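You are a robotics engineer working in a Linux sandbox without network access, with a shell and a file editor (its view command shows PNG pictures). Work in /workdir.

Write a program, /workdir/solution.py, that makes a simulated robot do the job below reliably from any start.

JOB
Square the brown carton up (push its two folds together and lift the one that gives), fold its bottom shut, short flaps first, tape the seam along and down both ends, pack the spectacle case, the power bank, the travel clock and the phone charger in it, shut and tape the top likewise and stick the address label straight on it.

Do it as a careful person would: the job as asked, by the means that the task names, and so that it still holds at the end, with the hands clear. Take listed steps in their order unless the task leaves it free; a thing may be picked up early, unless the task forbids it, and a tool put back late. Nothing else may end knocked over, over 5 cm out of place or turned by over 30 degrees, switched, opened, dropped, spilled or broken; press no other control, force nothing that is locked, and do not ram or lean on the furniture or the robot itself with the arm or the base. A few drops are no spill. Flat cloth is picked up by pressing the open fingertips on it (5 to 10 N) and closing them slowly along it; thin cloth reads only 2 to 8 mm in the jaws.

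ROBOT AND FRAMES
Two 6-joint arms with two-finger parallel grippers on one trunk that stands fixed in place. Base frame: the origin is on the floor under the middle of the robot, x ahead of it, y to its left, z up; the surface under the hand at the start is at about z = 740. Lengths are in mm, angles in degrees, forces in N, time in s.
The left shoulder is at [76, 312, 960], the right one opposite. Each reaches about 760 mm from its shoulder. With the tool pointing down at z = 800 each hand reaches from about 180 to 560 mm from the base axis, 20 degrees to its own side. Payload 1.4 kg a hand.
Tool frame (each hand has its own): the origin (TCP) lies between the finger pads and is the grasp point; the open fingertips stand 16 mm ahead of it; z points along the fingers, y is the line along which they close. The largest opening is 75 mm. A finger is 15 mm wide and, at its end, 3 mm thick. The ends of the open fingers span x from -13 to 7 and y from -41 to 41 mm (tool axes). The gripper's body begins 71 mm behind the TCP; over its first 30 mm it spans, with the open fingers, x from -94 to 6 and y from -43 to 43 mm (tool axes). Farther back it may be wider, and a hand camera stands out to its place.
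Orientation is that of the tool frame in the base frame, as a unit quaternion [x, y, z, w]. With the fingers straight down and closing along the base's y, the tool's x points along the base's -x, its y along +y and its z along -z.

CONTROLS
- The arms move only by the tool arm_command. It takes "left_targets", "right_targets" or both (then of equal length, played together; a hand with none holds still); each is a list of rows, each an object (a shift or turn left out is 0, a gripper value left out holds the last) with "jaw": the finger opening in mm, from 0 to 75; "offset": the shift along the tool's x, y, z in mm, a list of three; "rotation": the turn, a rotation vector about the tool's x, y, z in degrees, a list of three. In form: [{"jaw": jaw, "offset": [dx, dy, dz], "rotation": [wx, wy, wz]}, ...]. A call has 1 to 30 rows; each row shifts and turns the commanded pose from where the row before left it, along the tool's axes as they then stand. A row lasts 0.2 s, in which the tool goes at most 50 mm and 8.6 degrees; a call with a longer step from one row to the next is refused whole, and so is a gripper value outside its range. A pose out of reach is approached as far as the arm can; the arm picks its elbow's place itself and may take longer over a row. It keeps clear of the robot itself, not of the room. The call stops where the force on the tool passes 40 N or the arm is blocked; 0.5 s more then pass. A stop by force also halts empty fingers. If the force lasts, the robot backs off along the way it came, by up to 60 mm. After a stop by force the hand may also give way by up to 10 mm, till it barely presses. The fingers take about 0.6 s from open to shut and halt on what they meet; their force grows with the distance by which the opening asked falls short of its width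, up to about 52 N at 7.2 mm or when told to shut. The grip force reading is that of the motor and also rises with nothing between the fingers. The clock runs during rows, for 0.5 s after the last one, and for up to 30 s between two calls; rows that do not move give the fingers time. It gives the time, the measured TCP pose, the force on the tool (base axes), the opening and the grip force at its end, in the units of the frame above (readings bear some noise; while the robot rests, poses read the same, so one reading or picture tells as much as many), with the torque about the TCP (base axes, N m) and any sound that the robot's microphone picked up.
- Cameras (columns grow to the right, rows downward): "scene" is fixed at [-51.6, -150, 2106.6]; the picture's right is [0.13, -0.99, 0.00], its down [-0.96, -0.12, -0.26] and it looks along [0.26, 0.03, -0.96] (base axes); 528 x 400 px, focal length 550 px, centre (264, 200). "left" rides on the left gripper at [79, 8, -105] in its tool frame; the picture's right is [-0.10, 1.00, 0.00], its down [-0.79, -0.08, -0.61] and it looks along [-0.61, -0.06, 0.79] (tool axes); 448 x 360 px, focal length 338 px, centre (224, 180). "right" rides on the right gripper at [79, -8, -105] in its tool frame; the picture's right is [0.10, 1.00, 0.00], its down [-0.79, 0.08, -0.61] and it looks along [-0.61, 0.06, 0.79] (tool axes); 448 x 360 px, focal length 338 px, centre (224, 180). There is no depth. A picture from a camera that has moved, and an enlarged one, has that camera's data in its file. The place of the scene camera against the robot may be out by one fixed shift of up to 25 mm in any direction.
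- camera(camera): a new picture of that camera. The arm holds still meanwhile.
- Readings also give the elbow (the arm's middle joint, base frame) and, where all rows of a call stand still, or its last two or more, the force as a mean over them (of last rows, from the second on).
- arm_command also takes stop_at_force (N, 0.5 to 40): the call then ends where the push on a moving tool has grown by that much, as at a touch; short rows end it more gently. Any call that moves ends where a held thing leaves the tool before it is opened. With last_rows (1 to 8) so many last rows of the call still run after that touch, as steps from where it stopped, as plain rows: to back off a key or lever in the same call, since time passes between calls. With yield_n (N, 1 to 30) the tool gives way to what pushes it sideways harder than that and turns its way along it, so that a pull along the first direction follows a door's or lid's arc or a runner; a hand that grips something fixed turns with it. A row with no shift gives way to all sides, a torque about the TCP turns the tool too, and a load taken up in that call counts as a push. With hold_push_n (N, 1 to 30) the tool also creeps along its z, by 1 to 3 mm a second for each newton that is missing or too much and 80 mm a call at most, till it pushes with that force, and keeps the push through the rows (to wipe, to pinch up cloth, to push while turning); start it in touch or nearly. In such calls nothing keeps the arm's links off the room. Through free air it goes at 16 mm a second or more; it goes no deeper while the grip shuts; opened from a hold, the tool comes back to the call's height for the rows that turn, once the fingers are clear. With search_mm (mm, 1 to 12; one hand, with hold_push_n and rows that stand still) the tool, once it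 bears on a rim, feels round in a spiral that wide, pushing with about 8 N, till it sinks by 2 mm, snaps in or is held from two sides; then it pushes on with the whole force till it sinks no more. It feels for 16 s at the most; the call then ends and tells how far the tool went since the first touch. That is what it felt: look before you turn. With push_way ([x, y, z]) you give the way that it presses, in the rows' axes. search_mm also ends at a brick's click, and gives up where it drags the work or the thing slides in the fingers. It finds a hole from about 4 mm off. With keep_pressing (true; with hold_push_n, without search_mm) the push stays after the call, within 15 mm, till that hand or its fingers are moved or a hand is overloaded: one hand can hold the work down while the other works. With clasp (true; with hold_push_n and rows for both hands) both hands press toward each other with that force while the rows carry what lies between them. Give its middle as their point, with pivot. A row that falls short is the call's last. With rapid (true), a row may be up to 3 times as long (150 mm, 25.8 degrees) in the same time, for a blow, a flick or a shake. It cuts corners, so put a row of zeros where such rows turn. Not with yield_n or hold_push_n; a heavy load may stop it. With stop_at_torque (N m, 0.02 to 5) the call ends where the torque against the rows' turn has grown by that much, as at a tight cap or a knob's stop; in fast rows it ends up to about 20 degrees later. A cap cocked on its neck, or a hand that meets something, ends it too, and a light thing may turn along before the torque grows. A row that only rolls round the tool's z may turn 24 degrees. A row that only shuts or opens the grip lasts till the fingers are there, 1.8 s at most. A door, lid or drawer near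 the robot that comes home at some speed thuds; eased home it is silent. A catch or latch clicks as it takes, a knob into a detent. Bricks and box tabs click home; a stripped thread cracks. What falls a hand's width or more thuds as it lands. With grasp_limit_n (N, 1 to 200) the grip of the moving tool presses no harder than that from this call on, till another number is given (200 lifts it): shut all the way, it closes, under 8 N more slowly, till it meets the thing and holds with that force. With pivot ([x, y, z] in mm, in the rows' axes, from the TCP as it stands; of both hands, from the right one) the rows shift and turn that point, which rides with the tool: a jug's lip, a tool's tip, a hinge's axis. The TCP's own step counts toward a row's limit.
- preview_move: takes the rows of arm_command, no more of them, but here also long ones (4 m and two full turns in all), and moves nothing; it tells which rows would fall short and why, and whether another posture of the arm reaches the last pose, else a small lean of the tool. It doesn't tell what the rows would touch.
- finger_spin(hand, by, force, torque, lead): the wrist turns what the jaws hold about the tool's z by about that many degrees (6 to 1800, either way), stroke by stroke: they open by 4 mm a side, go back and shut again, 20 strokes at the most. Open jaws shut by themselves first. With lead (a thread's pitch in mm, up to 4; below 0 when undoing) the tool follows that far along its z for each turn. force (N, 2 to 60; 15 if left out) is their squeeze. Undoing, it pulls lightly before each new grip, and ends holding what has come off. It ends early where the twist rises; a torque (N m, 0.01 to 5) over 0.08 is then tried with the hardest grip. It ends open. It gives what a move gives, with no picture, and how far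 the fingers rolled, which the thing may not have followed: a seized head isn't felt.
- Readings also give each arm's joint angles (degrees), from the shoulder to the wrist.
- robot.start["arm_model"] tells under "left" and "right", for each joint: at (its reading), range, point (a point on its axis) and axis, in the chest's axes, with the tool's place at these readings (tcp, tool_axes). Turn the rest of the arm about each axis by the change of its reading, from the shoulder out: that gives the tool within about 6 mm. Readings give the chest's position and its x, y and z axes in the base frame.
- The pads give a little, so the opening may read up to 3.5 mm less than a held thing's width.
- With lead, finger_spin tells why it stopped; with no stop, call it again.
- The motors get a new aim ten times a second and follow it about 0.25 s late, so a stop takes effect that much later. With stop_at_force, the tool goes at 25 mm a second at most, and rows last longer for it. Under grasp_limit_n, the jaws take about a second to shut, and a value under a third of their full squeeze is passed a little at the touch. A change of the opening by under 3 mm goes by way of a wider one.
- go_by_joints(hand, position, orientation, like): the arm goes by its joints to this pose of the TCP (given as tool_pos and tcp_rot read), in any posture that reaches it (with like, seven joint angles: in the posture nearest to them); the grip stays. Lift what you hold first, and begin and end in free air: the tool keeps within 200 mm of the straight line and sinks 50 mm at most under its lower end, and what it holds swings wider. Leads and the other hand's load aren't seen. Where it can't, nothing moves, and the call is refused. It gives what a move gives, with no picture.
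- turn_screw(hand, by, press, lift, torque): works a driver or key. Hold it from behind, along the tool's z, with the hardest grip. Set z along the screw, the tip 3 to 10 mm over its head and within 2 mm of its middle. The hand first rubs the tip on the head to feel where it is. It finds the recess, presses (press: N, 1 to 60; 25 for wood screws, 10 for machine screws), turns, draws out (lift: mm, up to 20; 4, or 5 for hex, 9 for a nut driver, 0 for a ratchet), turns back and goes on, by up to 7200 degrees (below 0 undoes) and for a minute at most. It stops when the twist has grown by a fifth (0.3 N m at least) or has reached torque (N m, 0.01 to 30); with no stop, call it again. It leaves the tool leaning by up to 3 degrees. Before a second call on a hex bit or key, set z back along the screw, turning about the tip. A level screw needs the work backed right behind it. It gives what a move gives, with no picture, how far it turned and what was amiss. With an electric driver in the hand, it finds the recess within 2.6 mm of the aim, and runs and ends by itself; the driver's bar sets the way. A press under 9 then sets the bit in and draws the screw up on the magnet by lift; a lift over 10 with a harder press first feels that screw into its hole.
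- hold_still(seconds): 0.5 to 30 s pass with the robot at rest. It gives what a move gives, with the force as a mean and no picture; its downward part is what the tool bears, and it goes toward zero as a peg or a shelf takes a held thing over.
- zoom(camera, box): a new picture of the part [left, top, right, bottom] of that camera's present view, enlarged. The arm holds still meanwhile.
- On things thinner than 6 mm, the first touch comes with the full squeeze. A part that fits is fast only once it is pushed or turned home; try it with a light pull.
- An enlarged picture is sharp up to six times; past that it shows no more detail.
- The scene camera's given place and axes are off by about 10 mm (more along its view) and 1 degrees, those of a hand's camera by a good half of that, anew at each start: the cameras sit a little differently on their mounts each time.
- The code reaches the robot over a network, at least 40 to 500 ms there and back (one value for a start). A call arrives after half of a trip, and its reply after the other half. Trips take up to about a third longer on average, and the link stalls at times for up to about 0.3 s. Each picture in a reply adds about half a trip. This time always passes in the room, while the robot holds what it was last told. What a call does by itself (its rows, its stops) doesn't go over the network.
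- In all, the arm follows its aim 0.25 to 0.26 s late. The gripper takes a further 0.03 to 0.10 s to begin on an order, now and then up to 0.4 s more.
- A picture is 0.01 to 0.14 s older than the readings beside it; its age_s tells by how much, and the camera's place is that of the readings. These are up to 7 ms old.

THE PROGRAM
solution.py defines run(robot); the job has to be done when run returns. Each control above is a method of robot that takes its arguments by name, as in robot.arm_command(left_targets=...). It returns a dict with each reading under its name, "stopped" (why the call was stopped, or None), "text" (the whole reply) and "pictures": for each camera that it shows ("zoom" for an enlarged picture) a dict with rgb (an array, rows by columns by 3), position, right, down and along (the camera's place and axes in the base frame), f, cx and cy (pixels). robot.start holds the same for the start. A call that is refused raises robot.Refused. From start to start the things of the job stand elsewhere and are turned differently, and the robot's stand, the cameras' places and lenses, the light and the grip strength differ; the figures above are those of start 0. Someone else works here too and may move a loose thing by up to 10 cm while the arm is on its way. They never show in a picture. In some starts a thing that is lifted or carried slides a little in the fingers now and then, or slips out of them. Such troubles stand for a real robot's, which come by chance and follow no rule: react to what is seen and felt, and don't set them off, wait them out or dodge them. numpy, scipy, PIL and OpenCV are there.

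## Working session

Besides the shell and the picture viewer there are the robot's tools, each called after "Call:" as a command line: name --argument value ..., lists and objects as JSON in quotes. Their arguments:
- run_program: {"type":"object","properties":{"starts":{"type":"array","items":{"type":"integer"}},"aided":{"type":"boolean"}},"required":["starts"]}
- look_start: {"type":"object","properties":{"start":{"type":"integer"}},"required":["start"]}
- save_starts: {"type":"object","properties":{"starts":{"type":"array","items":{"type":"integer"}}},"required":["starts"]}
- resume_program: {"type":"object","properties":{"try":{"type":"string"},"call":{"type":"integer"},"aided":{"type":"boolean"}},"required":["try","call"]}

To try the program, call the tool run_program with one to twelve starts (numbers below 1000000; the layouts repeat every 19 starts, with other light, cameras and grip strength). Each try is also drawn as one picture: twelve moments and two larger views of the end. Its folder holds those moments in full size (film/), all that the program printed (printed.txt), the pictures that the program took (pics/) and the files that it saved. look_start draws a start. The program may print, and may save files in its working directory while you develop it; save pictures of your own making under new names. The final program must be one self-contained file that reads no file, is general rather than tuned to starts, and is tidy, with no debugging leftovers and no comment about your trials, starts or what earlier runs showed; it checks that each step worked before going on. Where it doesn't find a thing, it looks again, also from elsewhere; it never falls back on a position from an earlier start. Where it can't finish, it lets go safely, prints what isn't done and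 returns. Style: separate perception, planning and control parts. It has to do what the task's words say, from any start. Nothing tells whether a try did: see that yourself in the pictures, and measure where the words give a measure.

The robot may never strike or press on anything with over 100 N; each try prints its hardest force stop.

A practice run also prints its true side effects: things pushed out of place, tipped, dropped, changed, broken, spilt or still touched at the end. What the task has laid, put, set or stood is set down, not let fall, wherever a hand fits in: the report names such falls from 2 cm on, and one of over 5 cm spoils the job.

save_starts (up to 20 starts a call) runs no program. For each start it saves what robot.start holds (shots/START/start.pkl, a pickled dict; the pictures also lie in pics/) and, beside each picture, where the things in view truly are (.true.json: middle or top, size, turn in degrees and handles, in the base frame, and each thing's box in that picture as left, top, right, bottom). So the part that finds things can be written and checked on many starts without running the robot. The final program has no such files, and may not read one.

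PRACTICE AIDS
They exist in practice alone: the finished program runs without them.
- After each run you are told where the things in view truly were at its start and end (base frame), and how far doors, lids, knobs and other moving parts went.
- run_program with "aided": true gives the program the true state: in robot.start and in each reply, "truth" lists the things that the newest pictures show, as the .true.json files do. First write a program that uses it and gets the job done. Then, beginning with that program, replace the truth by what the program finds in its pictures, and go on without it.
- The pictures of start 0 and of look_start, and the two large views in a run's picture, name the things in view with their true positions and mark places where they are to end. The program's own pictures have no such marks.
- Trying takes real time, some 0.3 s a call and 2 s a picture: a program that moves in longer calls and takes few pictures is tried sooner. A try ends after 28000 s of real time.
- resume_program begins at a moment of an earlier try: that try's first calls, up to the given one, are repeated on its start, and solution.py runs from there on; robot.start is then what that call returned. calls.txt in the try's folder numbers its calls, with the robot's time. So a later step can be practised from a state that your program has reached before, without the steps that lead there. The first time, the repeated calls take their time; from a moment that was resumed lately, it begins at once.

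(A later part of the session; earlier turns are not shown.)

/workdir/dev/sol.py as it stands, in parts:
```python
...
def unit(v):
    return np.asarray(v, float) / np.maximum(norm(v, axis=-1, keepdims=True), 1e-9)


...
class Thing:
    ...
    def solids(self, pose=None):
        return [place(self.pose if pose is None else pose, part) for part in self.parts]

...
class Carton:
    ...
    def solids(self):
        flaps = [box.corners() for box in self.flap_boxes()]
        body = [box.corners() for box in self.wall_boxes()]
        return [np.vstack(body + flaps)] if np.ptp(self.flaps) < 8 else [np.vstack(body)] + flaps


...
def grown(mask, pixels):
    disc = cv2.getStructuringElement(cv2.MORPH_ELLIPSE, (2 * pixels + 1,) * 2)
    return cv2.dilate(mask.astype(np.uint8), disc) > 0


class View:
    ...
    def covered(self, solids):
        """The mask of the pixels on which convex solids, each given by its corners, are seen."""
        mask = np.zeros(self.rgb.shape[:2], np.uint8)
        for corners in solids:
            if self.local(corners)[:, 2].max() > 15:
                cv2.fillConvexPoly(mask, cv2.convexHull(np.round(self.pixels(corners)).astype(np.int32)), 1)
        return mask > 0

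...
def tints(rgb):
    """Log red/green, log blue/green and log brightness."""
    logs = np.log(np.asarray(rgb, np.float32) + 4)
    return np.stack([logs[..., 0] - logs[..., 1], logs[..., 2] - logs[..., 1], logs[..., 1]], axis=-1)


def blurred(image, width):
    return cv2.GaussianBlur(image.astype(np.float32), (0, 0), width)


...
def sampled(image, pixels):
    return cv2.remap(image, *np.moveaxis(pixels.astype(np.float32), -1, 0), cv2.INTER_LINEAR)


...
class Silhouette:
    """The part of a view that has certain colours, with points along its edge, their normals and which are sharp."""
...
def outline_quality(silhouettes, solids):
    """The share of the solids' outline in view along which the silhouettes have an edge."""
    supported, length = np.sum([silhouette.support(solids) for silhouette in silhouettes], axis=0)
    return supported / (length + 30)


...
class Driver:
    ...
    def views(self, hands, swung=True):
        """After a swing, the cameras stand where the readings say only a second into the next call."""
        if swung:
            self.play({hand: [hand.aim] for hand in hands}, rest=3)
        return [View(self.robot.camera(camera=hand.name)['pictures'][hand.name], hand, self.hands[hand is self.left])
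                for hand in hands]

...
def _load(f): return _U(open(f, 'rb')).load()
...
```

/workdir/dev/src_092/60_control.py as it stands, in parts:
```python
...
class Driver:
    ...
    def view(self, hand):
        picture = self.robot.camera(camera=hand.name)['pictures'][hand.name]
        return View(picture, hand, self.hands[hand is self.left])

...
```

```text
truly, at the start (base frame, mm): brown carton middle [291.0, -139.0, 742.0], turned -80.0 degrees; spectacle case middle [268.0, 314.0, 757.0], turned 154.0 degrees; brown carton inside top [247.0, -147.0, 818.0], turned -80.0 degrees; power bank middle [264.0, 95.0, 751.0], turned -160.0 degrees; travel clock middle [389.0, 119.0, 753.0], turned -149.0 degrees; phone charger middle [381.0, 346.0, 754.0], turned -49.0 degrees; address label middle [535.0, 215.0, 815.0], turned -94.0 degrees; brown carton left wall middle [286.0, -105.0, 748.0], turned to 2.0 degrees (shut 90.0, open 0.0); brown carton left bottom flap middle [202.0, -119.0, 748.0], turned to 0.0 degrees (shut 90.0, open 0.0); brown carton left top flap middle [369.0, -90.0, 748.0], turned to 0.0 degrees (shut 90.0, open 0.0); brown carton front bottom flap middle [204.0, -154.0, 742.0], turned to 0.0 degrees (shut 90.0, open 0.0); brown carton front top flap middle [379.0, -124.0, 742.0], turned to 0.0 degrees (shut 90.0, open 0.0); brown carton back wall middle [316.0, -287.0, 751.0], turned to 178.0 degrees (shut 90.0, open 0.0); brown carton back bottom flap middle [229.0, -302.0, 751.0], turned to 0.0 degrees (shut 90.0, open 0.0); brown carton back top flap middle [404.0, -272.0, 751.0], turned to 0.0 degrees (shut 90.0, open 0.0); carton leaflet middle [559.0, -191.0, 883.0], turned -91.0 degrees
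truly, at the end (base frame, mm): brown carton middle [477.0, -120.0, 792.0], turned -88.0 degrees; address label middle [369.0, -116.0, 845.0], turned -179.0 degrees; brown carton right top flap middle [402.0, -196.0, 839.0], turned to 90.0 degrees (shut 90.0, open 0.0); brown carton right wall middle [403.0, -235.0, 792.0], turned to 90.0 degrees (shut 90.0, open 0.0); red tape gun middle [366.0, -507.0, 769.0], turned 11.0 degrees; brown carton back top flap middle [361.0, -124.0, 843.0], turned to 90.3 degrees (shut 90.0, open 0.0); brown carton back wall middle [323.0, -125.0, 792.0], turned to 90.0 degrees (shut 90.0, open 0.0); brown carton front top flap middle [438.0, -122.0, 843.0], turned to 90.2 degrees (shut 90.0, open 0.0); carton leaflet middle [559.0, -191.0, 883.0], turned -91.0 degrees; brown carton left top flap middle [397.0, -49.0, 839.0], turned to 90.0 degrees (shut 90.0, open 0.0); label feeder middle [560.0, 213.0, 777.0], turned -94.0 degrees
truly, parts that move: brown carton left wall turns from 90 (shut) to 0 (open) degrees: 2 at the start, 2 to 135 on the way, 90 at the end; brown carton left bottom flap turns from 90 (shut) to 0 (open) degrees: 0 at the start, 0 to 158.6 on the way, 89.7 at the end; brown carton left top flap turns from 90 (shut) to 0 (open) degrees: 0 at the start, 0 to 138.6 on the way, 90 at the end; brown carton front bottom flap turns from 90 (shut) to 0 (open) degrees: 0 at the start, 0 to 90.7 on the way, 90 at the end; brown carton front top flap turns from 90 (shut) to 0 (open) degrees: 0 at the start, -2.2 to 90.3 on the way, 90.2 at the end; brown carton back wall turns from 90 (shut) to 0 (open) degrees: 178 at the start, 45 to 178 on the way, 90 at the end; brown carton back bottom flap turns from 90 (shut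) to 0 (open) degrees: 0 at the start, -1.2 to 90.6 on the way, 90 at the end; brown carton back top flap turns from 90 (shut) to 0 (open) degrees: 0 at the start, 0 to 90.3 on the way, 90.3 at the end
1@48 2@77 3@112 4@127 5@156 6@173 7@206 8@228 9@306 10@319 11@332 12@378 13@423 14@452 15@494 16@525 <548 a flap did not go down> 17@584 18@639 19@653 20@674 21@696 22@701 23@703 real 2222 cpu 196

start 66: the program ran to its end; ended at 1488 s after 656 calls; force stops 0; side effects: none; picture: runs/108_start66/film.png
truly, at the start (base frame, mm): brown carton middle [340.0, -145.0, 742.0], turned -90.0 degrees; brown carton inside top [295.0, -145.0, 818.0], turned -90.0 degrees; power bank middle [363.0, 45.0, 751.0], turned 102.0 degrees; travel clock middle [380.0, 220.0, 753.0], turned 115.0 degrees; phone charger middle [497.0, 243.0, 754.0], turned 21.0 degrees; address label middle [510.0, 120.0, 815.0], turned -90.0 degrees; brown carton left wall middle [340.0, -110.0, 748.0], turned to 2.0 degrees (shut 90.0, open 0.0); brown carton left top flap middle [425.0, -110.0, 748.0], turned to 0.0 degrees (shut 90.0, open 0.0); brown carton front top flap middle [429.0, -145.0, 742.0], turned to 0.0 degrees (shut 90.0, open 0.0); carton leaflet middle [569.0, -210.0, 883.0], turned -90.0 degrees; brown carton left bottom flap middle [255.0, -110.0, 748.0], turned to 0.0 degrees (shut 90.0, open 0.0); brown carton back wall middle [340.0, -295.0, 751.0], turned to 178.0 degrees (shut 90.0, open 0.0); brown carton front bottom flap middle [251.0, -145.0, 742.0], turned to 0.0 degrees (shut 90.0, open 0.0); brown carton back top flap middle [429.0, -295.0, 751.0], turned to 0.0 degrees (shut 90.0, open 0.0); brown carton back bottom flap middle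 [251.0, -295.0, 751.0], turned to 0.0 degrees (shut 90.0, open 0.0); brown carton right wall middle [340.0, -330.0, 744.0], turned to 2.0 degrees (shut 90.0, open 0.0)
truly, at the end (base frame, mm): brown carton middle [480.0, -126.0, 792.0], turned -91.0 degrees; address label middle [373.0, -115.0, 845.0], turned 180.0 degrees; brown carton right top flap middle [403.0, -200.0, 839.0], turned to 90.0 degrees (shut 90.0, open 0.0); brown carton right wall middle [402.0, -238.0, 792.0], turned to 89.5 degrees (shut 90.0, open 0.0); brown carton back top flap middle [365.0, -126.0, 843.0], turned to 90.3 degrees (shut 90.0, open 0.0); red tape gun middle [381.0, -542.0, 769.0], turned 6.0 degrees; brown carton back wall middle [327.0, -126.0, 792.0], turned to 90.5 degrees (shut 90.0, open 0.0); brown carton front top flap middle [442.0, -126.0, 843.0], turned to 90.1 degrees (shut 90.0, open 0.0); carton leaflet middle [569.0, -210.0, 883.0], turned -90.0 degrees; brown carton left top flap middle [405.0, -53.0, 839.0], turned to 90.0 degrees (shut 90.0, open 0.0); label feeder middle [536.0, 120.0, 777.0], turned -90.0 degrees; brown carton left wall middle [405.0, -14.0, 792.0], turned to 89.5 degrees (shut 90.0, open 0.0)
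truly, parts that move: brown carton left wall turns from 90 (shut) to 0 (open) degrees: 2 at the start, 2 to 135 on the way, 89.5 at the end; brown carton left top flap turns from 90 (shut) to 0 (open) degrees: 0 at the start, 0 to 138.7 on the way, 90 at the end; brown carton front top flap turns from 90 (shut) to 0 (open) degrees: 0 at the start, -0.7 to 90.3 on the way, 90.1 at the end; brown carton left bottom flap turns from 90 (shut) to 0 (open) degrees: 0 at the start, 0 to 154.3 on the way, 89.7 at the end; brown carton back wall turns from 90 (shut) to 0 (open) degrees: 178 at the start, 45 to 178 on the way, 90.5 at the end; brown carton front bottom flap turns from 90 (shut) to 0 (open) degrees: 0 at the start, 0 to 90.5 on the way, 90 at the end; brown carton back top flap turns from 90 (shut) to 0 (open) degrees: 0 at the start, -2.3 to 90.3 on the way, 90.3 at the end; brown carton back bottom flap turns from 90 (shut) to 0 (open) degrees: 0 at the start, 0 to 90.5 on the way, 90 at the end
1@49 2@78 3@104 4@121 5@150 6@163 7@193 8@212 9@281 10@294 11@307 12@353 13@399 14@442 15@489 16@520 17@541 18@593 19@607 20@628 21@649 22@654 23@656 real 2036 cpu 159

start 69: the program ran to its end; ended at 1560 s after 743 calls; force stops 0; side effects: none; picture: runs/108_start69/film.png
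truly, at the start (base frame, mm): brown carton middle [490.0, -195.0, 742.0], turned -90.0 degrees; spectacle case middle [369.0, 173.0, 757.0], turned 14.0 degrees; brown carton inside top [445.0, -195.0, 818.0], turned -90.0 degrees; power bank middle [445.0, 24.0, 751.0], turned 100.0 degrees; travel clock middle [546.0, 218.0, 753.0], turned -15.0 degrees; phone charger middle [571.0, 114.0, 754.0], turned 31.0 degrees; address label middle [660.0, 70.0, 815.0], turned -90.0 degrees; brown carton left bottom flap middle [405.0, -160.0, 748.0], turned to 0.0 degrees (shut 90.0, open 0.0); brown carton front bottom flap middle [401.0, -195.0, 742.0], turned to 0.0 degrees (shut 90.0, open 0.0); brown carton left wall middle [490.0, -160.0, 748.0], turned to 2.0 degrees (shut 90.0, open 0.0); brown carton back bottom flap middle [401.0, -345.0, 751.0], turned to 0.0 degrees (shut 90.0, open 0.0); brown carton back wall middle [490.0, -345.0, 751.0], turned to 178.0 degrees (shut 90.0, open 0.0); brown carton left top flap middle [575.0, -160.0, 748.0], turned to 0.0 degrees (shut 90.0, open 0.0); brown carton front top flap middle [579.0, -195.0, 742.0], turned to 0.0 degrees (shut 90.0, open 0.0); brown carton back top flap middle [579.0, -345.0, 751.0], turned to 0.0 degrees (shut 90.0, open 0.0); carton leaflet middle [718.0, -260.0, 883.0], turned -90.0 degrees
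truly, at the end (base frame, mm): brown carton middle [492.0, -118.0, 792.0], turned -88.0 degrees; address label middle [382.0, -114.0, 845.0], turned -178.0 degrees; brown carton right top flap middle [418.0, -194.0, 839.0], turned to 90.0 degrees (shut 90.0, open 0.0); brown carton right wall middle [419.0, -232.0, 792.0], turned to 89.9 degrees (shut 90.0, open 0.0); brown carton back top flap middle [377.0, -121.0, 843.0], turned to 90.3 degrees (shut 90.0, open 0.0); brown carton back wall middle [339.0, -122.0, 792.0], turned to 90.1 degrees (shut 90.0, open 0.0); brown carton front top flap middle [454.0, -119.0, 843.0], turned to 90.2 degrees (shut 90.0, open 0.0); brown carton left top flap middle [414.0, -47.0, 839.0], turned to 90.0 degrees (shut 90.0, open 0.0); red tape gun middle [528.0, -587.0, 769.0], turned 5.0 degrees; brown carton left wall middle [413.0, -9.0, 792.0], turned to 89.9 degrees (shut 90.0, open 0.0)
truly, parts that move: brown carton left bottom flap turns from 90 (shut) to 0 (open) degrees: 0 at the start, 0 to 155.4 on the way, 89.7 at the end; brown carton front bottom flap turns from 90 (shut) to 0 (open) degrees: 0 at the start, 0 to 90.6 on the way, 90 at the end; brown carton left wall turns from 90 (shut) to 0 (open) degrees: 2 at the start, 2 to 135 on the way, 89.9 at the end; brown carton back bottom flap turns from 90 (shut) to 0 (open) degrees: 0 at the start, 0 to 90.6 on the way, 90 at the end; brown carton back wall turns from 90 (shut) to 0 (open) degrees: 178 at the start, 45 to 178 on the way, 90.1 at the end; brown carton left top flap turns from 90 (shut) to 0 (open) degrees: 0 at the start, 0 to 138.5 on the way, 90 at the end; brown carton front top flap turns from 90 (shut) to 0 (open) degrees: 0 at the start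, -0.6 to 90.3 on the way, 90.2 at the end; brown carton back top flap turns from 90 (shut) to 0 (open) degrees: 0 at the start, -0.1 to 90.3 on the way, 90.3 at the end
1@49 2@78 3@100 4@122 5@152 6@169 7@204 8@223 9@292 10@313 11@327 12@379 13@442 14@488 15@578 16@596 17@617 18@677 19@692 20@711 21@736 22@741 23@743 real 2072 cpu 199

start 70: the program ran to its end; ended at 379 s after 255 calls; force stops 0; side effects: none; picture: runs/108_start70/film.png
truly, at the start (base frame, mm): spectacle case middle [377.0, 145.0, 757.0], turned -88.0 degrees; brown carton inside top [420.0, -214.0, 818.0], turned -90.0 degrees; power bank middle [359.0, -1.0, 751.0], turned -166.0 degrees; travel clock middle [492.0, 5.0, 753.0], turned 170.0 degrees; phone charger middle [503.0, 162.0, 754.0], turned -113.0 degrees; address label middle [608.0, 130.0, 815.0], turned -71.0 degrees; brown carton left bottom flap middle [379.0, -179.0, 748.0], turned to 0.0 degrees (shut 90.0, open 0.0); brown carton front bottom flap middle [376.0, -215.0, 742.0], turned to 0.0 degrees (shut 90.0, open 0.0); brown carton left wall middle [464.0, -179.0, 748.0], turned to 2.0 degrees (shut 90.0, open 0.0); brown carton back bottom flap middle [377.0, -364.0, 751.0], turned to 0.0 degrees (shut 90.0, open 0.0); brown carton left top flap middle [549.0, -178.0, 748.0], turned to 0.0 degrees (shut 90.0, open 0.0); brown carton back wall middle [466.0, -364.0, 751.0], turned to 178.0 degrees (shut 90.0, open 0.0); brown carton front top flap middle [553.0, -213.0, 742.0], turned to 0.0 degrees (shut 90.0, open 0.0); carton leaflet middle [668.0, -260.0, 883.0], turned -90.0 degrees; brown carton back top flap middle [554.0, -363.0, 751.0], turned to 0.0 degrees (shut 90.0, open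 0.0)
truly, at the end (base frame, mm): brown carton middle [467.0, -191.0, 742.0], turned -90.0 degrees; spectacle case middle [377.0, 145.0, 757.0], turned -88.0 degrees; power bank middle [453.0, 252.0, 751.0], turned -88.0 degrees; travel clock middle [337.0, 251.0, 753.0], turned 179.0 degrees; phone charger middle [503.0, 162.0, 754.0], turned -113.0 degrees; address label middle [608.0, 130.0, 815.0], turned -71.0 degrees; brown carton right bottom flap middle [381.0, -311.0, 818.0], turned to -0.0 degrees (shut 90.0, open 0.0); brown carton back bottom flap middle [378.0, -208.0, 894.0], turned to 0.0 degrees (shut 90.0, open 0.0); brown carton right wall middle [466.0, -312.0, 818.0], turned to 83.0 degrees (shut 90.0, open 0.0); brown carton back wall middle [467.0, -209.0, 894.0], turned to 97.0 degrees (shut 90.0, open 0.0); brown carton right top flap middle [551.0, -313.0, 818.0], turned to -0.0 degrees (shut 90.0, open 0.0); brown carton front bottom flap middle [378.0, -190.0, 742.0], turned to 0.0 degrees (shut 90.0, open 0.0); brown carton back top flap middle [555.0, -210.0, 894.0], turned to 0.0 degrees (shut 90.0, open 0.0); brown carton left bottom flap middle [383.0, -88.0, 818.0], turned to -0.0 degrees (shut 90.0, open 0.0); brown carton left wall middle [468.0, -88.0, 818.0], turned to 83.0 degrees (shut 90.0, open 0.0); brown carton front top flap middle [556.0, -192.0, 742.0], turned to 0.1 degrees (shut 90.0, open 0.0)
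truly, parts that move: brown carton left bottom flap turns from 90 (shut) to 0 (open) degrees: 0 at the start, 0 to 0 on the way, -0 at the end; brown carton front bottom flap turns from 90 (shut) to 0 (open) degrees: 0 at the start, 0 to 0 on the way, 0 at the end; brown carton left wall turns from 90 (shut) to 0 (open) degrees: 2 at the start, 2 to 135 on the way, 83 at the end; brown carton back bottom flap turns from 90 (shut) to 0 (open) degrees: 0 at the start, 0 to 0 on the way, 0 at the end; brown carton left top flap turns from 90 (shut) to 0 (open) degrees: 0 at the start, 0 to 0 on the way, -0 at the end; brown carton back wall turns from 90 (shut) to 0 (open) degrees: 178 at the start, 45 to 178 on the way, 97 at the end; brown carton front top flap turns from 90 (shut) to 0 (open) degrees: 0 at the start, 0 to 0.1 on the way, 0.1 at the end; brown carton back top flap turns from 90 (shut) to 0 (open) degrees: 0 at the start, 0 to 0 on the way, 0 at the end
1@49 2@78 3@114 4@133 <178 the carton is not as it should be> <191 the carton is not as it should be> <204 the carton is not as it should be> <229 the carton is not as it should be> <242 the carton is not as it should be> <255 the carton is not as it should be> FAIL 4 squaring the carton up 255 Setback('the carton is not as it should be')
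real 475 cpu 33

start 57: the program ran to its end; ended at 1927 s after 718 calls; force stops 0; side effects: none; picture: runs/108_start57/film.png
truly, at the start (base frame, mm): spectacle case middle [346.0, 208.0, 757.0], turned -148.0 degrees; brown carton inside top [226.0, -117.0, 818.0], turned -85.0 degrees; power bank middle [306.0, 68.0, 751.0], turned -61.0 degrees; travel clock middle [428.0, 79.0, 753.0], turned 6.0 degrees; phone charger middle [523.0, 230.0, 754.0], turned -112.0 degrees; address label middle [530.0, 94.0, 815.0], turned -96.0 degrees; brown carton left wall middle [267.0, -78.0, 748.0], turned to 2.0 degrees (shut 90.0, open 0.0); brown carton left bottom flap middle [183.0, -85.0, 748.0], turned to 0.0 degrees (shut 90.0, open 0.0); brown carton front bottom flap middle [182.0, -120.0, 742.0], turned to 0.0 degrees (shut 90.0, open 0.0); brown carton left top flap middle [352.0, -70.0, 748.0], turned to 0.0 degrees (shut 90.0, open 0.0); brown carton front top flap middle [359.0, -105.0, 742.0], turned to 0.0 degrees (shut 90.0, open 0.0); brown carton back wall middle [283.0, -262.0, 751.0], turned to 178.0 degrees (shut 90.0, open 0.0); brown carton back bottom flap middle [195.0, -270.0, 751.0], turned to 0.0 degrees (shut 90.0, open 0.0); brown carton back top flap middle [372.0, -254.0, 751.0], turned to 0.0 degrees (shut 90.0, open 0.0); brown carton right wall middle [286.0, -297.0, 744.0], turned to 2.0 degrees (shut 90.0, open 0.0); brown carton right bottom flap middle [202.0, -304.0, 744.0], turned to -0.0 degrees (shut 90.0, open 0.0)
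truly, at the end (base frame, mm): brown carton middle [482.0, -123.0, 792.0], turned -90.0 degrees; address label middle [373.0, -114.0, 845.0], turned -179.0 degrees; brown carton right top flap middle [405.0, -197.0, 839.0], turned to 90.0 degrees (shut 90.0, open 0.0); brown carton right wall middle [405.0, -235.0, 792.0], turned to 90.1 degrees (shut 90.0, open 0.0); brown carton back top flap middle [366.0, -124.0, 843.0], turned to 90.3 degrees (shut 90.0, open 0.0); red tape gun middle [410.0, -537.0, 769.0], turned 13.0 degrees; brown carton back wall middle [328.0, -124.0, 792.0], turned to 89.9 degrees (shut 90.0, open 0.0); brown carton front top flap middle [443.0, -124.0, 843.0], turned to 90.1 degrees (shut 90.0, open 0.0); carton leaflet middle [569.0, -210.0, 883.0], turned -90.0 degrees; brown carton left top flap middle [404.0, -50.0, 839.0], turned to 89.9 degrees (shut 90.0, open 0.0)
truly, parts that move: brown carton left wall turns from 90 (shut) to 0 (open) degrees: 2 at the start, 2 to 135 on the way, 90.1 at the end; brown carton left bottom flap turns from 90 (shut) to 0 (open) degrees: 0 at the start, 0 to 156.1 on the way, 89.7 at the end; brown carton front bottom flap turns from 90 (shut) to 0 (open) degrees: 0 at the start, 0 to 90.7 on the way, 90 at the end; brown carton left top flap turns from 90 (shut) to 0 (open) degrees: 0 at the start, 0 to 138.6 on the way, 89.9 at the end; brown carton front top flap turns from 90 (shut) to 0 (open) degrees: 0 at the start, -1.5 to 90.3 on the way, 90.1 at the end; brown carton back wall turns from 90 (shut) to 0 (open) degrees: 178 at the start, 45 to 178 on the way, 89.9 at the end; brown carton back bottom flap turns from 90 (shut) to 0 (open) degrees: 0 at the start, 0 to 90.6 on the way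, 90 at the end; brown carton back top flap turns from 90 (shut) to 0 (open) degrees: 0 at the start, 0 to 90.3 on the way, 90.3 at the end
1@49 2@78 <100 stopped in row 4 (left hand): the held thing left the tool; > 3@155 4@173 5@202 6@215 7@247 8@265 9@339 10@351 11@364 12@408 13@453 14@500 15@544 16@576 17@596 18@655 19@670 20@689 21@711 22@716 23@718 real 2506 cpu 213

start 64: the program ran to its end; ended at 1752 s after 747 calls; force stops 0; side effects: none; picture: runs/108_start64/film.png
truly, at the start (base frame, mm): spectacle case middle [423.0, 201.0, 757.0], turned 80.0 degrees; brown carton inside top [295.0, -195.0, 818.0], turned -90.0 degrees; power bank middle [218.0, 106.0, 751.0], turned 9.0 degrees; travel clock middle [421.0, -15.0, 753.0], turned -11.0 degrees; phone charger middle [285.0, 221.0, 754.0], turned 159.0 degrees; address label middle [510.0, 70.0, 815.0], turned -90.0 degrees; brown carton left wall middle [340.0, -160.0, 748.0], turned to 2.0 degrees (shut 90.0, open 0.0); brown carton front bottom flap middle [251.0, -195.0, 742.0], turned to 0.0 degrees (shut 90.0, open 0.0); brown carton left bottom flap middle [255.0, -160.0, 748.0], turned to 0.0 degrees (shut 90.0, open 0.0); brown carton back wall middle [340.0, -345.0, 751.0], turned to 178.0 degrees (shut 90.0, open 0.0); brown carton back bottom flap middle [251.0, -345.0, 751.0], turned to 0.0 degrees (shut 90.0, open 0.0); brown carton front top flap middle [429.0, -195.0, 742.0], turned to 0.0 degrees (shut 90.0, open 0.0); brown carton left top flap middle [425.0, -160.0, 748.0], turned to 0.0 degrees (shut 90.0, open 0.0); brown carton back top flap middle [429.0, -345.0, 751.0], turned to 0.0 degrees (shut 90.0, open 0.0); carton leaflet middle [568.0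, -260.0, 883.0], turned -90.0 degrees; red tape gun middle [378.0, -593.0, 769.0], turned 5.0 degrees
truly, at the end (base frame, mm): brown carton middle [477.0, -121.0, 792.0], turned -89.0 degrees; address label middle [370.0, -119.0, 846.0], turned -179.0 degrees; brown carton right top flap middle [402.0, -197.0, 837.0], turned to 92.9 degrees (shut 90.0, open 0.0); brown carton right wall middle [402.0, -235.0, 792.0], turned to 89.9 degrees (shut 90.0, open 0.0); brown carton back top flap middle [361.0, -124.0, 843.0], turned to 90.4 degrees (shut 90.0, open 0.0); brown carton back wall middle [323.0, -125.0, 792.0], turned to 90.1 degrees (shut 90.0, open 0.0); red tape gun middle [383.0, -586.0, 769.0], turned 5.0 degrees; brown carton front top flap middle [439.0, -122.0, 843.0], turned to 90.3 degrees (shut 90.0, open 0.0); carton leaflet middle [568.0, -260.0, 883.0], turned -90.0 degrees; brown carton left top flap middle [398.0, -49.0, 839.0], turned to 90.5 degrees (shut 90.0, open 0.0); brown carton left wall middle [398.0, -11.0, 792.0], turned to 89.9 degrees (shut 90.0, open 0.0)
truly, parts that move: brown carton left wall turns from 90 (shut) to 0 (open) degrees: 2 at the start, 2 to 135 on the way, 89.9 at the end; brown carton front bottom flap turns from 90 (shut) to 0 (open) degrees: 0 at the start, 0 to 90.7 on the way, 90 at the end; brown carton left bottom flap turns from 90 (shut) to 0 (open) degrees: 0 at the start, 0 to 152 on the way, 89.7 at the end; brown carton back wall turns from 90 (shut) to 0 (open) degrees: 178 at the start, 45 to 178 on the way, 90.1 at the end; brown carton back bottom flap turns from 90 (shut) to 0 (open) degrees: 0 at the start, 0 to 90.7 on the way, 90 at the end; brown carton front top flap turns from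 90 (shut) to 0 (open) degrees: 0 at the start, -1.4 to 90.5 on the way, 90.3 at the end; brown carton left top flap turns from 90 (shut) to 0 (open) degrees: 0 at the start, 0 to 138.6 on the way, 90.5 at the end; brown carton back top flap turns from 90 (shut) to 0 (open) degrees: 0 at the start, -0.6 to 90.5 on the way, 90.4 at the end
1@48 2@105 3@126 4@143 5@172 6@190 7@225 8@249 9@328 10@344 11@357 12@405 13@462 14@510 15@569 16@601 17@621 18@678 19@693 20@714 21@740 22@745 23@747 real 2255 cpu 215
```

```bash
cd /workdir; grep "# [0-9]* carton " runs/108_start65/log.txt | cut -c1-90 | sed -n '1,14p'; grep "# [0-9]* carton " runs/108_start70/log.txt | cut -c1-90 | sed -n '1,9p'; sed -n '/^def cartonview/,/^def /p' dev/st.py; sed -n '1,6p' src/45_finding.py; grep -n "^COLOURS" -A4 src/*.py; sed -n '/^def table_tint/,/^def /p;/def coloured/,/return/p' src/4*.py
```

```text
# 135 carton 0.52 336,-220/0.8 c2.0 f[0 0 0 0] err [-5.2 -0.1 -0.3] | bw:178 carton 340,-1
# 139 carton 0.52 336,-220/0.8 c2.0 f[0 0 0 0] err [-5.  -0.5 -0.3] | bw:178 carton 340,-1
# 143 carton 0.55 336,-220/0.8 c2.0 f[0 0 0 0] err [-5.  -0.5 -0.3] | bw:178 carton 340,-1
# 149 carton 0.55 336,-221/0.8 c2.0 f[0 0 0 0] err [-5.3 -0.7 -0.3] | bw:178 carton 340,-1
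# 154 carton 0.55 336,-220/0.5 c4.9 f[0 0 0 0] err [-4.4 -0.8 -0.3] | bw:178 carton 340,-1
# 158 carton 0.56 336,-220/0.6 c3.4 f[0 0 0 0] err [-4.6 -0.4 -0.3] | bw:178 carton 340,-1
# 162 carton 0.57 336,-220/0.7 c3.4 f[0 0 0 0] err [-4.9 -0.6 -0.3] | bw:178 carton 340,-1
# 166 carton 0.60 336,-221/0.7 c3.4 f[0 0 0 0] err [-5.  -0.8 -0.3] | bw:178 carton 340,-1
# 170 carton 0.60 336,-221/0.7 c3.4 f[0 0 0 0] err [-4.7 -0.9 -0.3] | bw:178 carton 340,-1
# 195 carton 0.72 338,-133/0.7 c80.8 f[0 0 0 0] err [-0.9 -0.4 -0.3] | bw:98 carton 339,-1
# 199 carton 0.70 338,-133/0.7 c81.0 f[0 0 0 0] err [-1.1 -0.1 -0.3] | bw:98 carton 339,-1
# 212 carton 0.52 398,-123/-6.1 c91.2 f[0 0 0 0] err [-0.8  2.1  0. ] | bw:88 carton 322,-
# 216 carton 0.54 397,-125/-6.0 c93.1 f[0 0 0 0] err [-1.1 -2.5  0. ] | bw:88 carton 322,-
# 220 carton 0.53 398,-124/-5.9 c93.1 f[0 0 0 0] err [-1.  -2.4  0. ] | bw:88 carton 322,-
# 137 carton 0.65 464,-286/0.3 c2.0 f[0 0 0 0] err [-1.5  3.2 -0.3] | bw:178 carton 465,-2
# 141 carton 0.63 467,-290/1.6 c2.0 f[0 0 0 0] err [-0.4 -1.3 -0.3] | bw:178? carton 465,-
# 145 carton 0.64 466,-287/1.5 c2.0 f[0 0 0 0] err [-0.7  2.1 -0.3] | bw:178 carton 465,-2
# 170 carton 0.52 466,-201/0.0 c82.9 f[0 0 0 0] err [-0.6 -0.5 -0.3] | bw:97 carton 467,-1
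# 174 carton 0.54 466,-201/0.2 c82.7 f[0 0 0 0] err [-0.7 -0.3 -0.3] | bw:97 carton 467,-1
# 178 carton 0.53 466,-201/0.3 c82.8 f[0 0 0 0] err [-0.7 -0.6 -0.3] | bw:97 carton 467,-1
# 183 carton 0.49 466,-200/-0.2 c82.1 f[0 0 0 0] err [-0.5  1.2 -0.3] | bw:97 carton 467,-
# 187 carton 0.50 467,-201/-0.4 c82.8 f[0 0 0 0] err [-0.3 -0.1 -0.3] | bw:97 carton 467,-
# 191 carton 0.53 468,-200/-0.8 c82.7 f[0 0 0 0] err [ 0.9  0.5 -0.3] | bw:97 carton 467,-
def cartonview(run,k,name='a',states=None):
    (exp,views,loose,found),truth=sol._load(f'/workdir/runs/{run}/k_{k:04d}_carton.pkl')
    c,q=find_carton(exp,views,loose); print('expected',exp,'\nfound',c,q,'\nchosen',found)
    ims=[]
    for v in views[:4]:
        s=Silhouette(v,('card','orange')); im=v.rgb.copy()
        im[s.mask & grown(~s.mask,1)]=(0,255,0); im[s.hidden & grown(~s.hidden,1)]=(255,0,255)
        m=v.covered(c.solids()); im[m & grown(~m,1)]=(255,255,0)
        ims+=[v.rgb,im]
    cv2.imwrite(f'/workdir/v/{name}.png',np.vstack([np.hstack(ims[i:i+4]) for i in range(0,len(ims),4)])[...,::-1])
# Colours as (log red/green, log blue/green) less those of the table top, which takes out each camera's cast.
COLOURS = {'table': (0, 0), 'card': (0.105, -0.125), 'grey': (-0.05, 0.07), 'white': (-0.11, 0.2),
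           'orange': (0.25, -0.55), 'red': (0.95, 0.02), 'wine': (0.62, 0.3),
           'blue': (-0.55, 0.62), 'green': (-0.55, -0.18), 'dark wood': (0.38, 0.05)}
TINGED = {'blue': ('white',), 'red': ('wine',), 'wine': ('red',)}    # what glare or deep shade turns a colour into

src/45_finding.py:2:COLOURS = {'table': (0, 0), 'card': (0.105, -0.125), 'grey': (-0.05, 0.07), 'white': (-0.11, 0.2),
src/45_finding.py-3-           'orange': (0.25, -0.55), 'red': (0.95, 0.02), 'wine': (0.62, 0.3),
src/45_finding.py-4-           'blue': (-0.55, 0.62), 'green': (-0.55, -0.18), 'dark wood': (0.38, 0.05)}
src/45_finding.py-5-TINGED = {'blue': ('white',), 'red': ('wine',), 'wine': ('red',)}    # what glare or deep shade turns a colour into
src/45_finding.py-6-
    def coloured(self, colours):
        """The mask of the pixels that have one of the named colours."""
        if self._kinds is None:
            self._kinds = colour_kinds(tints(blurred(self.rgb, 0.9)) - self.arm.table_tint)
        return np.isin([*COLOURS, 'black'], colours)[self._kinds]
def table_tint(views):
    """The colour of the table top in one camera's views: that of the brighter part of what lies at its height."""
    grid = table_grid()[20:45, 30:115]
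    seen = np.vstack([tints(sampled(view.rgb, view.pixels(grid)))[view.shows(grid)] for view in views])
    warm = seen[seen[:, 0] - seen[:, 1] > np.percentile(seen[:, 0] - seen[:, 1], 20)]
    return np.median(warm[warm[:, 2] > np.percentile(warm[:, 2], 75)], axis=0)


def patches_with(mask, seeds):
```

```bash
cd /workdir && dev/py <<'EOF'
ims=[]
for run,k in (('108_start65',135),('108_start65',212),('108_start70',170)):
    (exp,views,loose,c),truth=sol._load(f'/workdir/runs/{run}/k_{k:04d}_carton.pkl')
    for v in views[:2]:
        s=Silhouette(v,('card','orange')); im=v.rgb.copy()
        im[s.mask & grown(~s.mask,1)]=(0,255,0); im[s.hidden & grown(~s.hidden,1)]=(255,0,255)
        m=v.covered(c.solids()); im[m & grown(~m,1)]=(255,255,0); ims.append(im)
        t=sol.tints(sol.blurred(v.rgb,0.9))-v.arm.table_tint
        inside=~grown(~m,4)&~v.hidden; ring=grown(m,25)&~grown(m,6)&~v.hidden
        print(run,k,v.arm.name,np.round(100*v.arm.table_tint),'card',np.round(100*np.median(t[inside],0)),'ring',np.round(100*np.median(t[ring],0)))
cv2.imwrite('v/a.png',np.hstack([np.vstack(ims[i:i+2]) for i in range(0,len(ims),2)])[...,::-1])
EOF
```

```text
108_start65 135 left [ 13. -27. 509.] card [ 14. -12. -36.] ring [ 4. -1. -9.]
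108_start65 135 right [ 20. -34. 495.] card [  9.  -9. -42.] ring [ -1.   4. -19.]
108_start65 212 left [ 13. -27. 509.] card [  17.  -20. -100.] ring [  2.   0. -29.]
108_start65 212 right [ 20. -34. 495.] card [ 10. -13. -87.] ring [ -7.   8. -33.]
108_start70 170 left [ 11. -22. 496.] card [ 11. -10. -35.] ring [  2.  -1. -13.]
108_start70 170 right [ 19. -33. 488.] card [  2.  -0. -23.] ring [ -1.   2. -53.]
```

View /workdir/v/a.png

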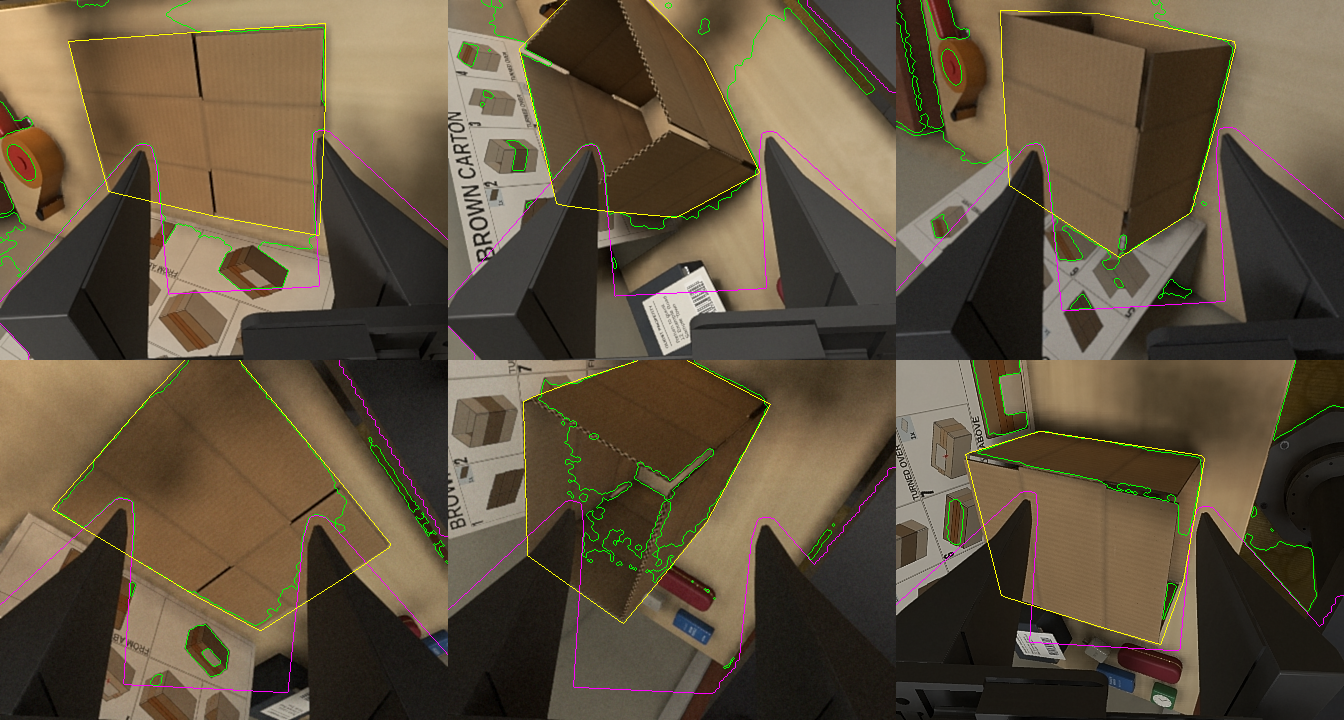

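```bash
cd /workdir && cat > /tmp/t4.py <<'EOF'
import glob,re
from numpy.linalg import norm
def edge_support(view,solids,thr=(0.07,0.1,0.14)):
    inside=view.covered(solids)
    rows,cols=np.nonzero(inside & grown(~inside,1) & ~grown(view.hidden,6))
    if not len(rows): return np.zeros(len(thr)+1)
    sl=np.gradient(sol.blurred(inside,2.5)); n=sol.unit(np.column_stack([sl[1][rows,cols],sl[0][rows,cols]]))
    pts=np.column_stack([cols,rows])[:,None]+np.arange(-5,6)[:,None]*n[:,None]
    a=sol.sampled(np.log(sol.blurred(view.rgb,1.2)+12),pts)
    ch=np.abs(a[:,3:]-a[:,:-3]).max(axis=(1,2))
    return np.array([(ch>t).sum() for t in thr]+[len(rows)])
def q(views,c):
    s=sum(edge_support(v,c.solids()) for v in views); return s[:-1]/(s[-1]+30)
R=[];names=[]
rng=np.random.default_rng(0)
for d in sorted(glob.glob('runs/10[78]_*')):
    for f in sorted(glob.glob(d+'/k_*carton.pkl'))[int(d[-1])%2::2]:
        (e,views,loose,c),t=sol._load(f); views=views[-2:]
        sil=[Silhouette(v,('card','orange')) for v in views]
        wrong1=sol.replace(c,x=c.x+rng.choice([-12,12]),y=c.y+rng.choice([-12,12]))
        wrong2=sol.replace(c,lying=not c.lying) if c.corner>70 else sol.replace(c,corner=40)
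        R.append(np.concatenate([np.r_[sol.outline_quality(sil,k.solids()),q(views,k)] for k in (c,wrong1,wrong2)])); names.append(f[5:-11].replace('start','').replace('/k_0','@'))
R=np.array(R); np.set_printoptions(precision=2); print(len(R))
for p in (0,1,5,50,95,99,100): print(p,np.percentile(R,p,axis=0))
for i in np.argsort(R[:,2])[:8]: print(names[i],R[i,:4])
EOF
dev/py < /tmp/t4.py
```

```text
287
0 [0.41 0.84 0.81 0.66 0.03 0.11 0.06 0.04 0.11 0.22 0.17 0.15]
1 [0.45 0.93 0.89 0.78 0.03 0.28 0.15 0.09 0.12 0.23 0.18 0.16]
5 [0.53 0.94 0.92 0.84 0.05 0.37 0.25 0.18 0.14 0.26 0.21 0.19]
50 [0.9  0.97 0.96 0.94 0.17 0.6  0.48 0.38 0.21 0.45 0.38 0.33]
95 [0.96 0.97 0.97 0.97 0.27 0.81 0.68 0.57 0.36 0.7  0.62 0.58]
99 [0.97 0.98 0.97 0.97 0.31 0.84 0.75 0.66 0.42 0.75 0.67 0.63]
100 [0.97 0.98 0.98 0.97 0.36 0.93 0.88 0.79 0.46 0.77 0.7  0.65]
107_44@163 [0.91 0.93 0.81 0.66]
108_64@224 [0.79 0.84 0.83 0.79]
107_43@540 [0.93 0.94 0.85 0.78]
107_50@256 [0.92 0.95 0.89 0.88]
107_38@320 [0.85 0.91 0.9  0.85]
108_75@548 [0.72 0.93 0.9  0.84]
108_64@147 [0.84 0.96 0.9  0.77]
107_39@143 [0.85 0.94 0.9  0.8 ]
```

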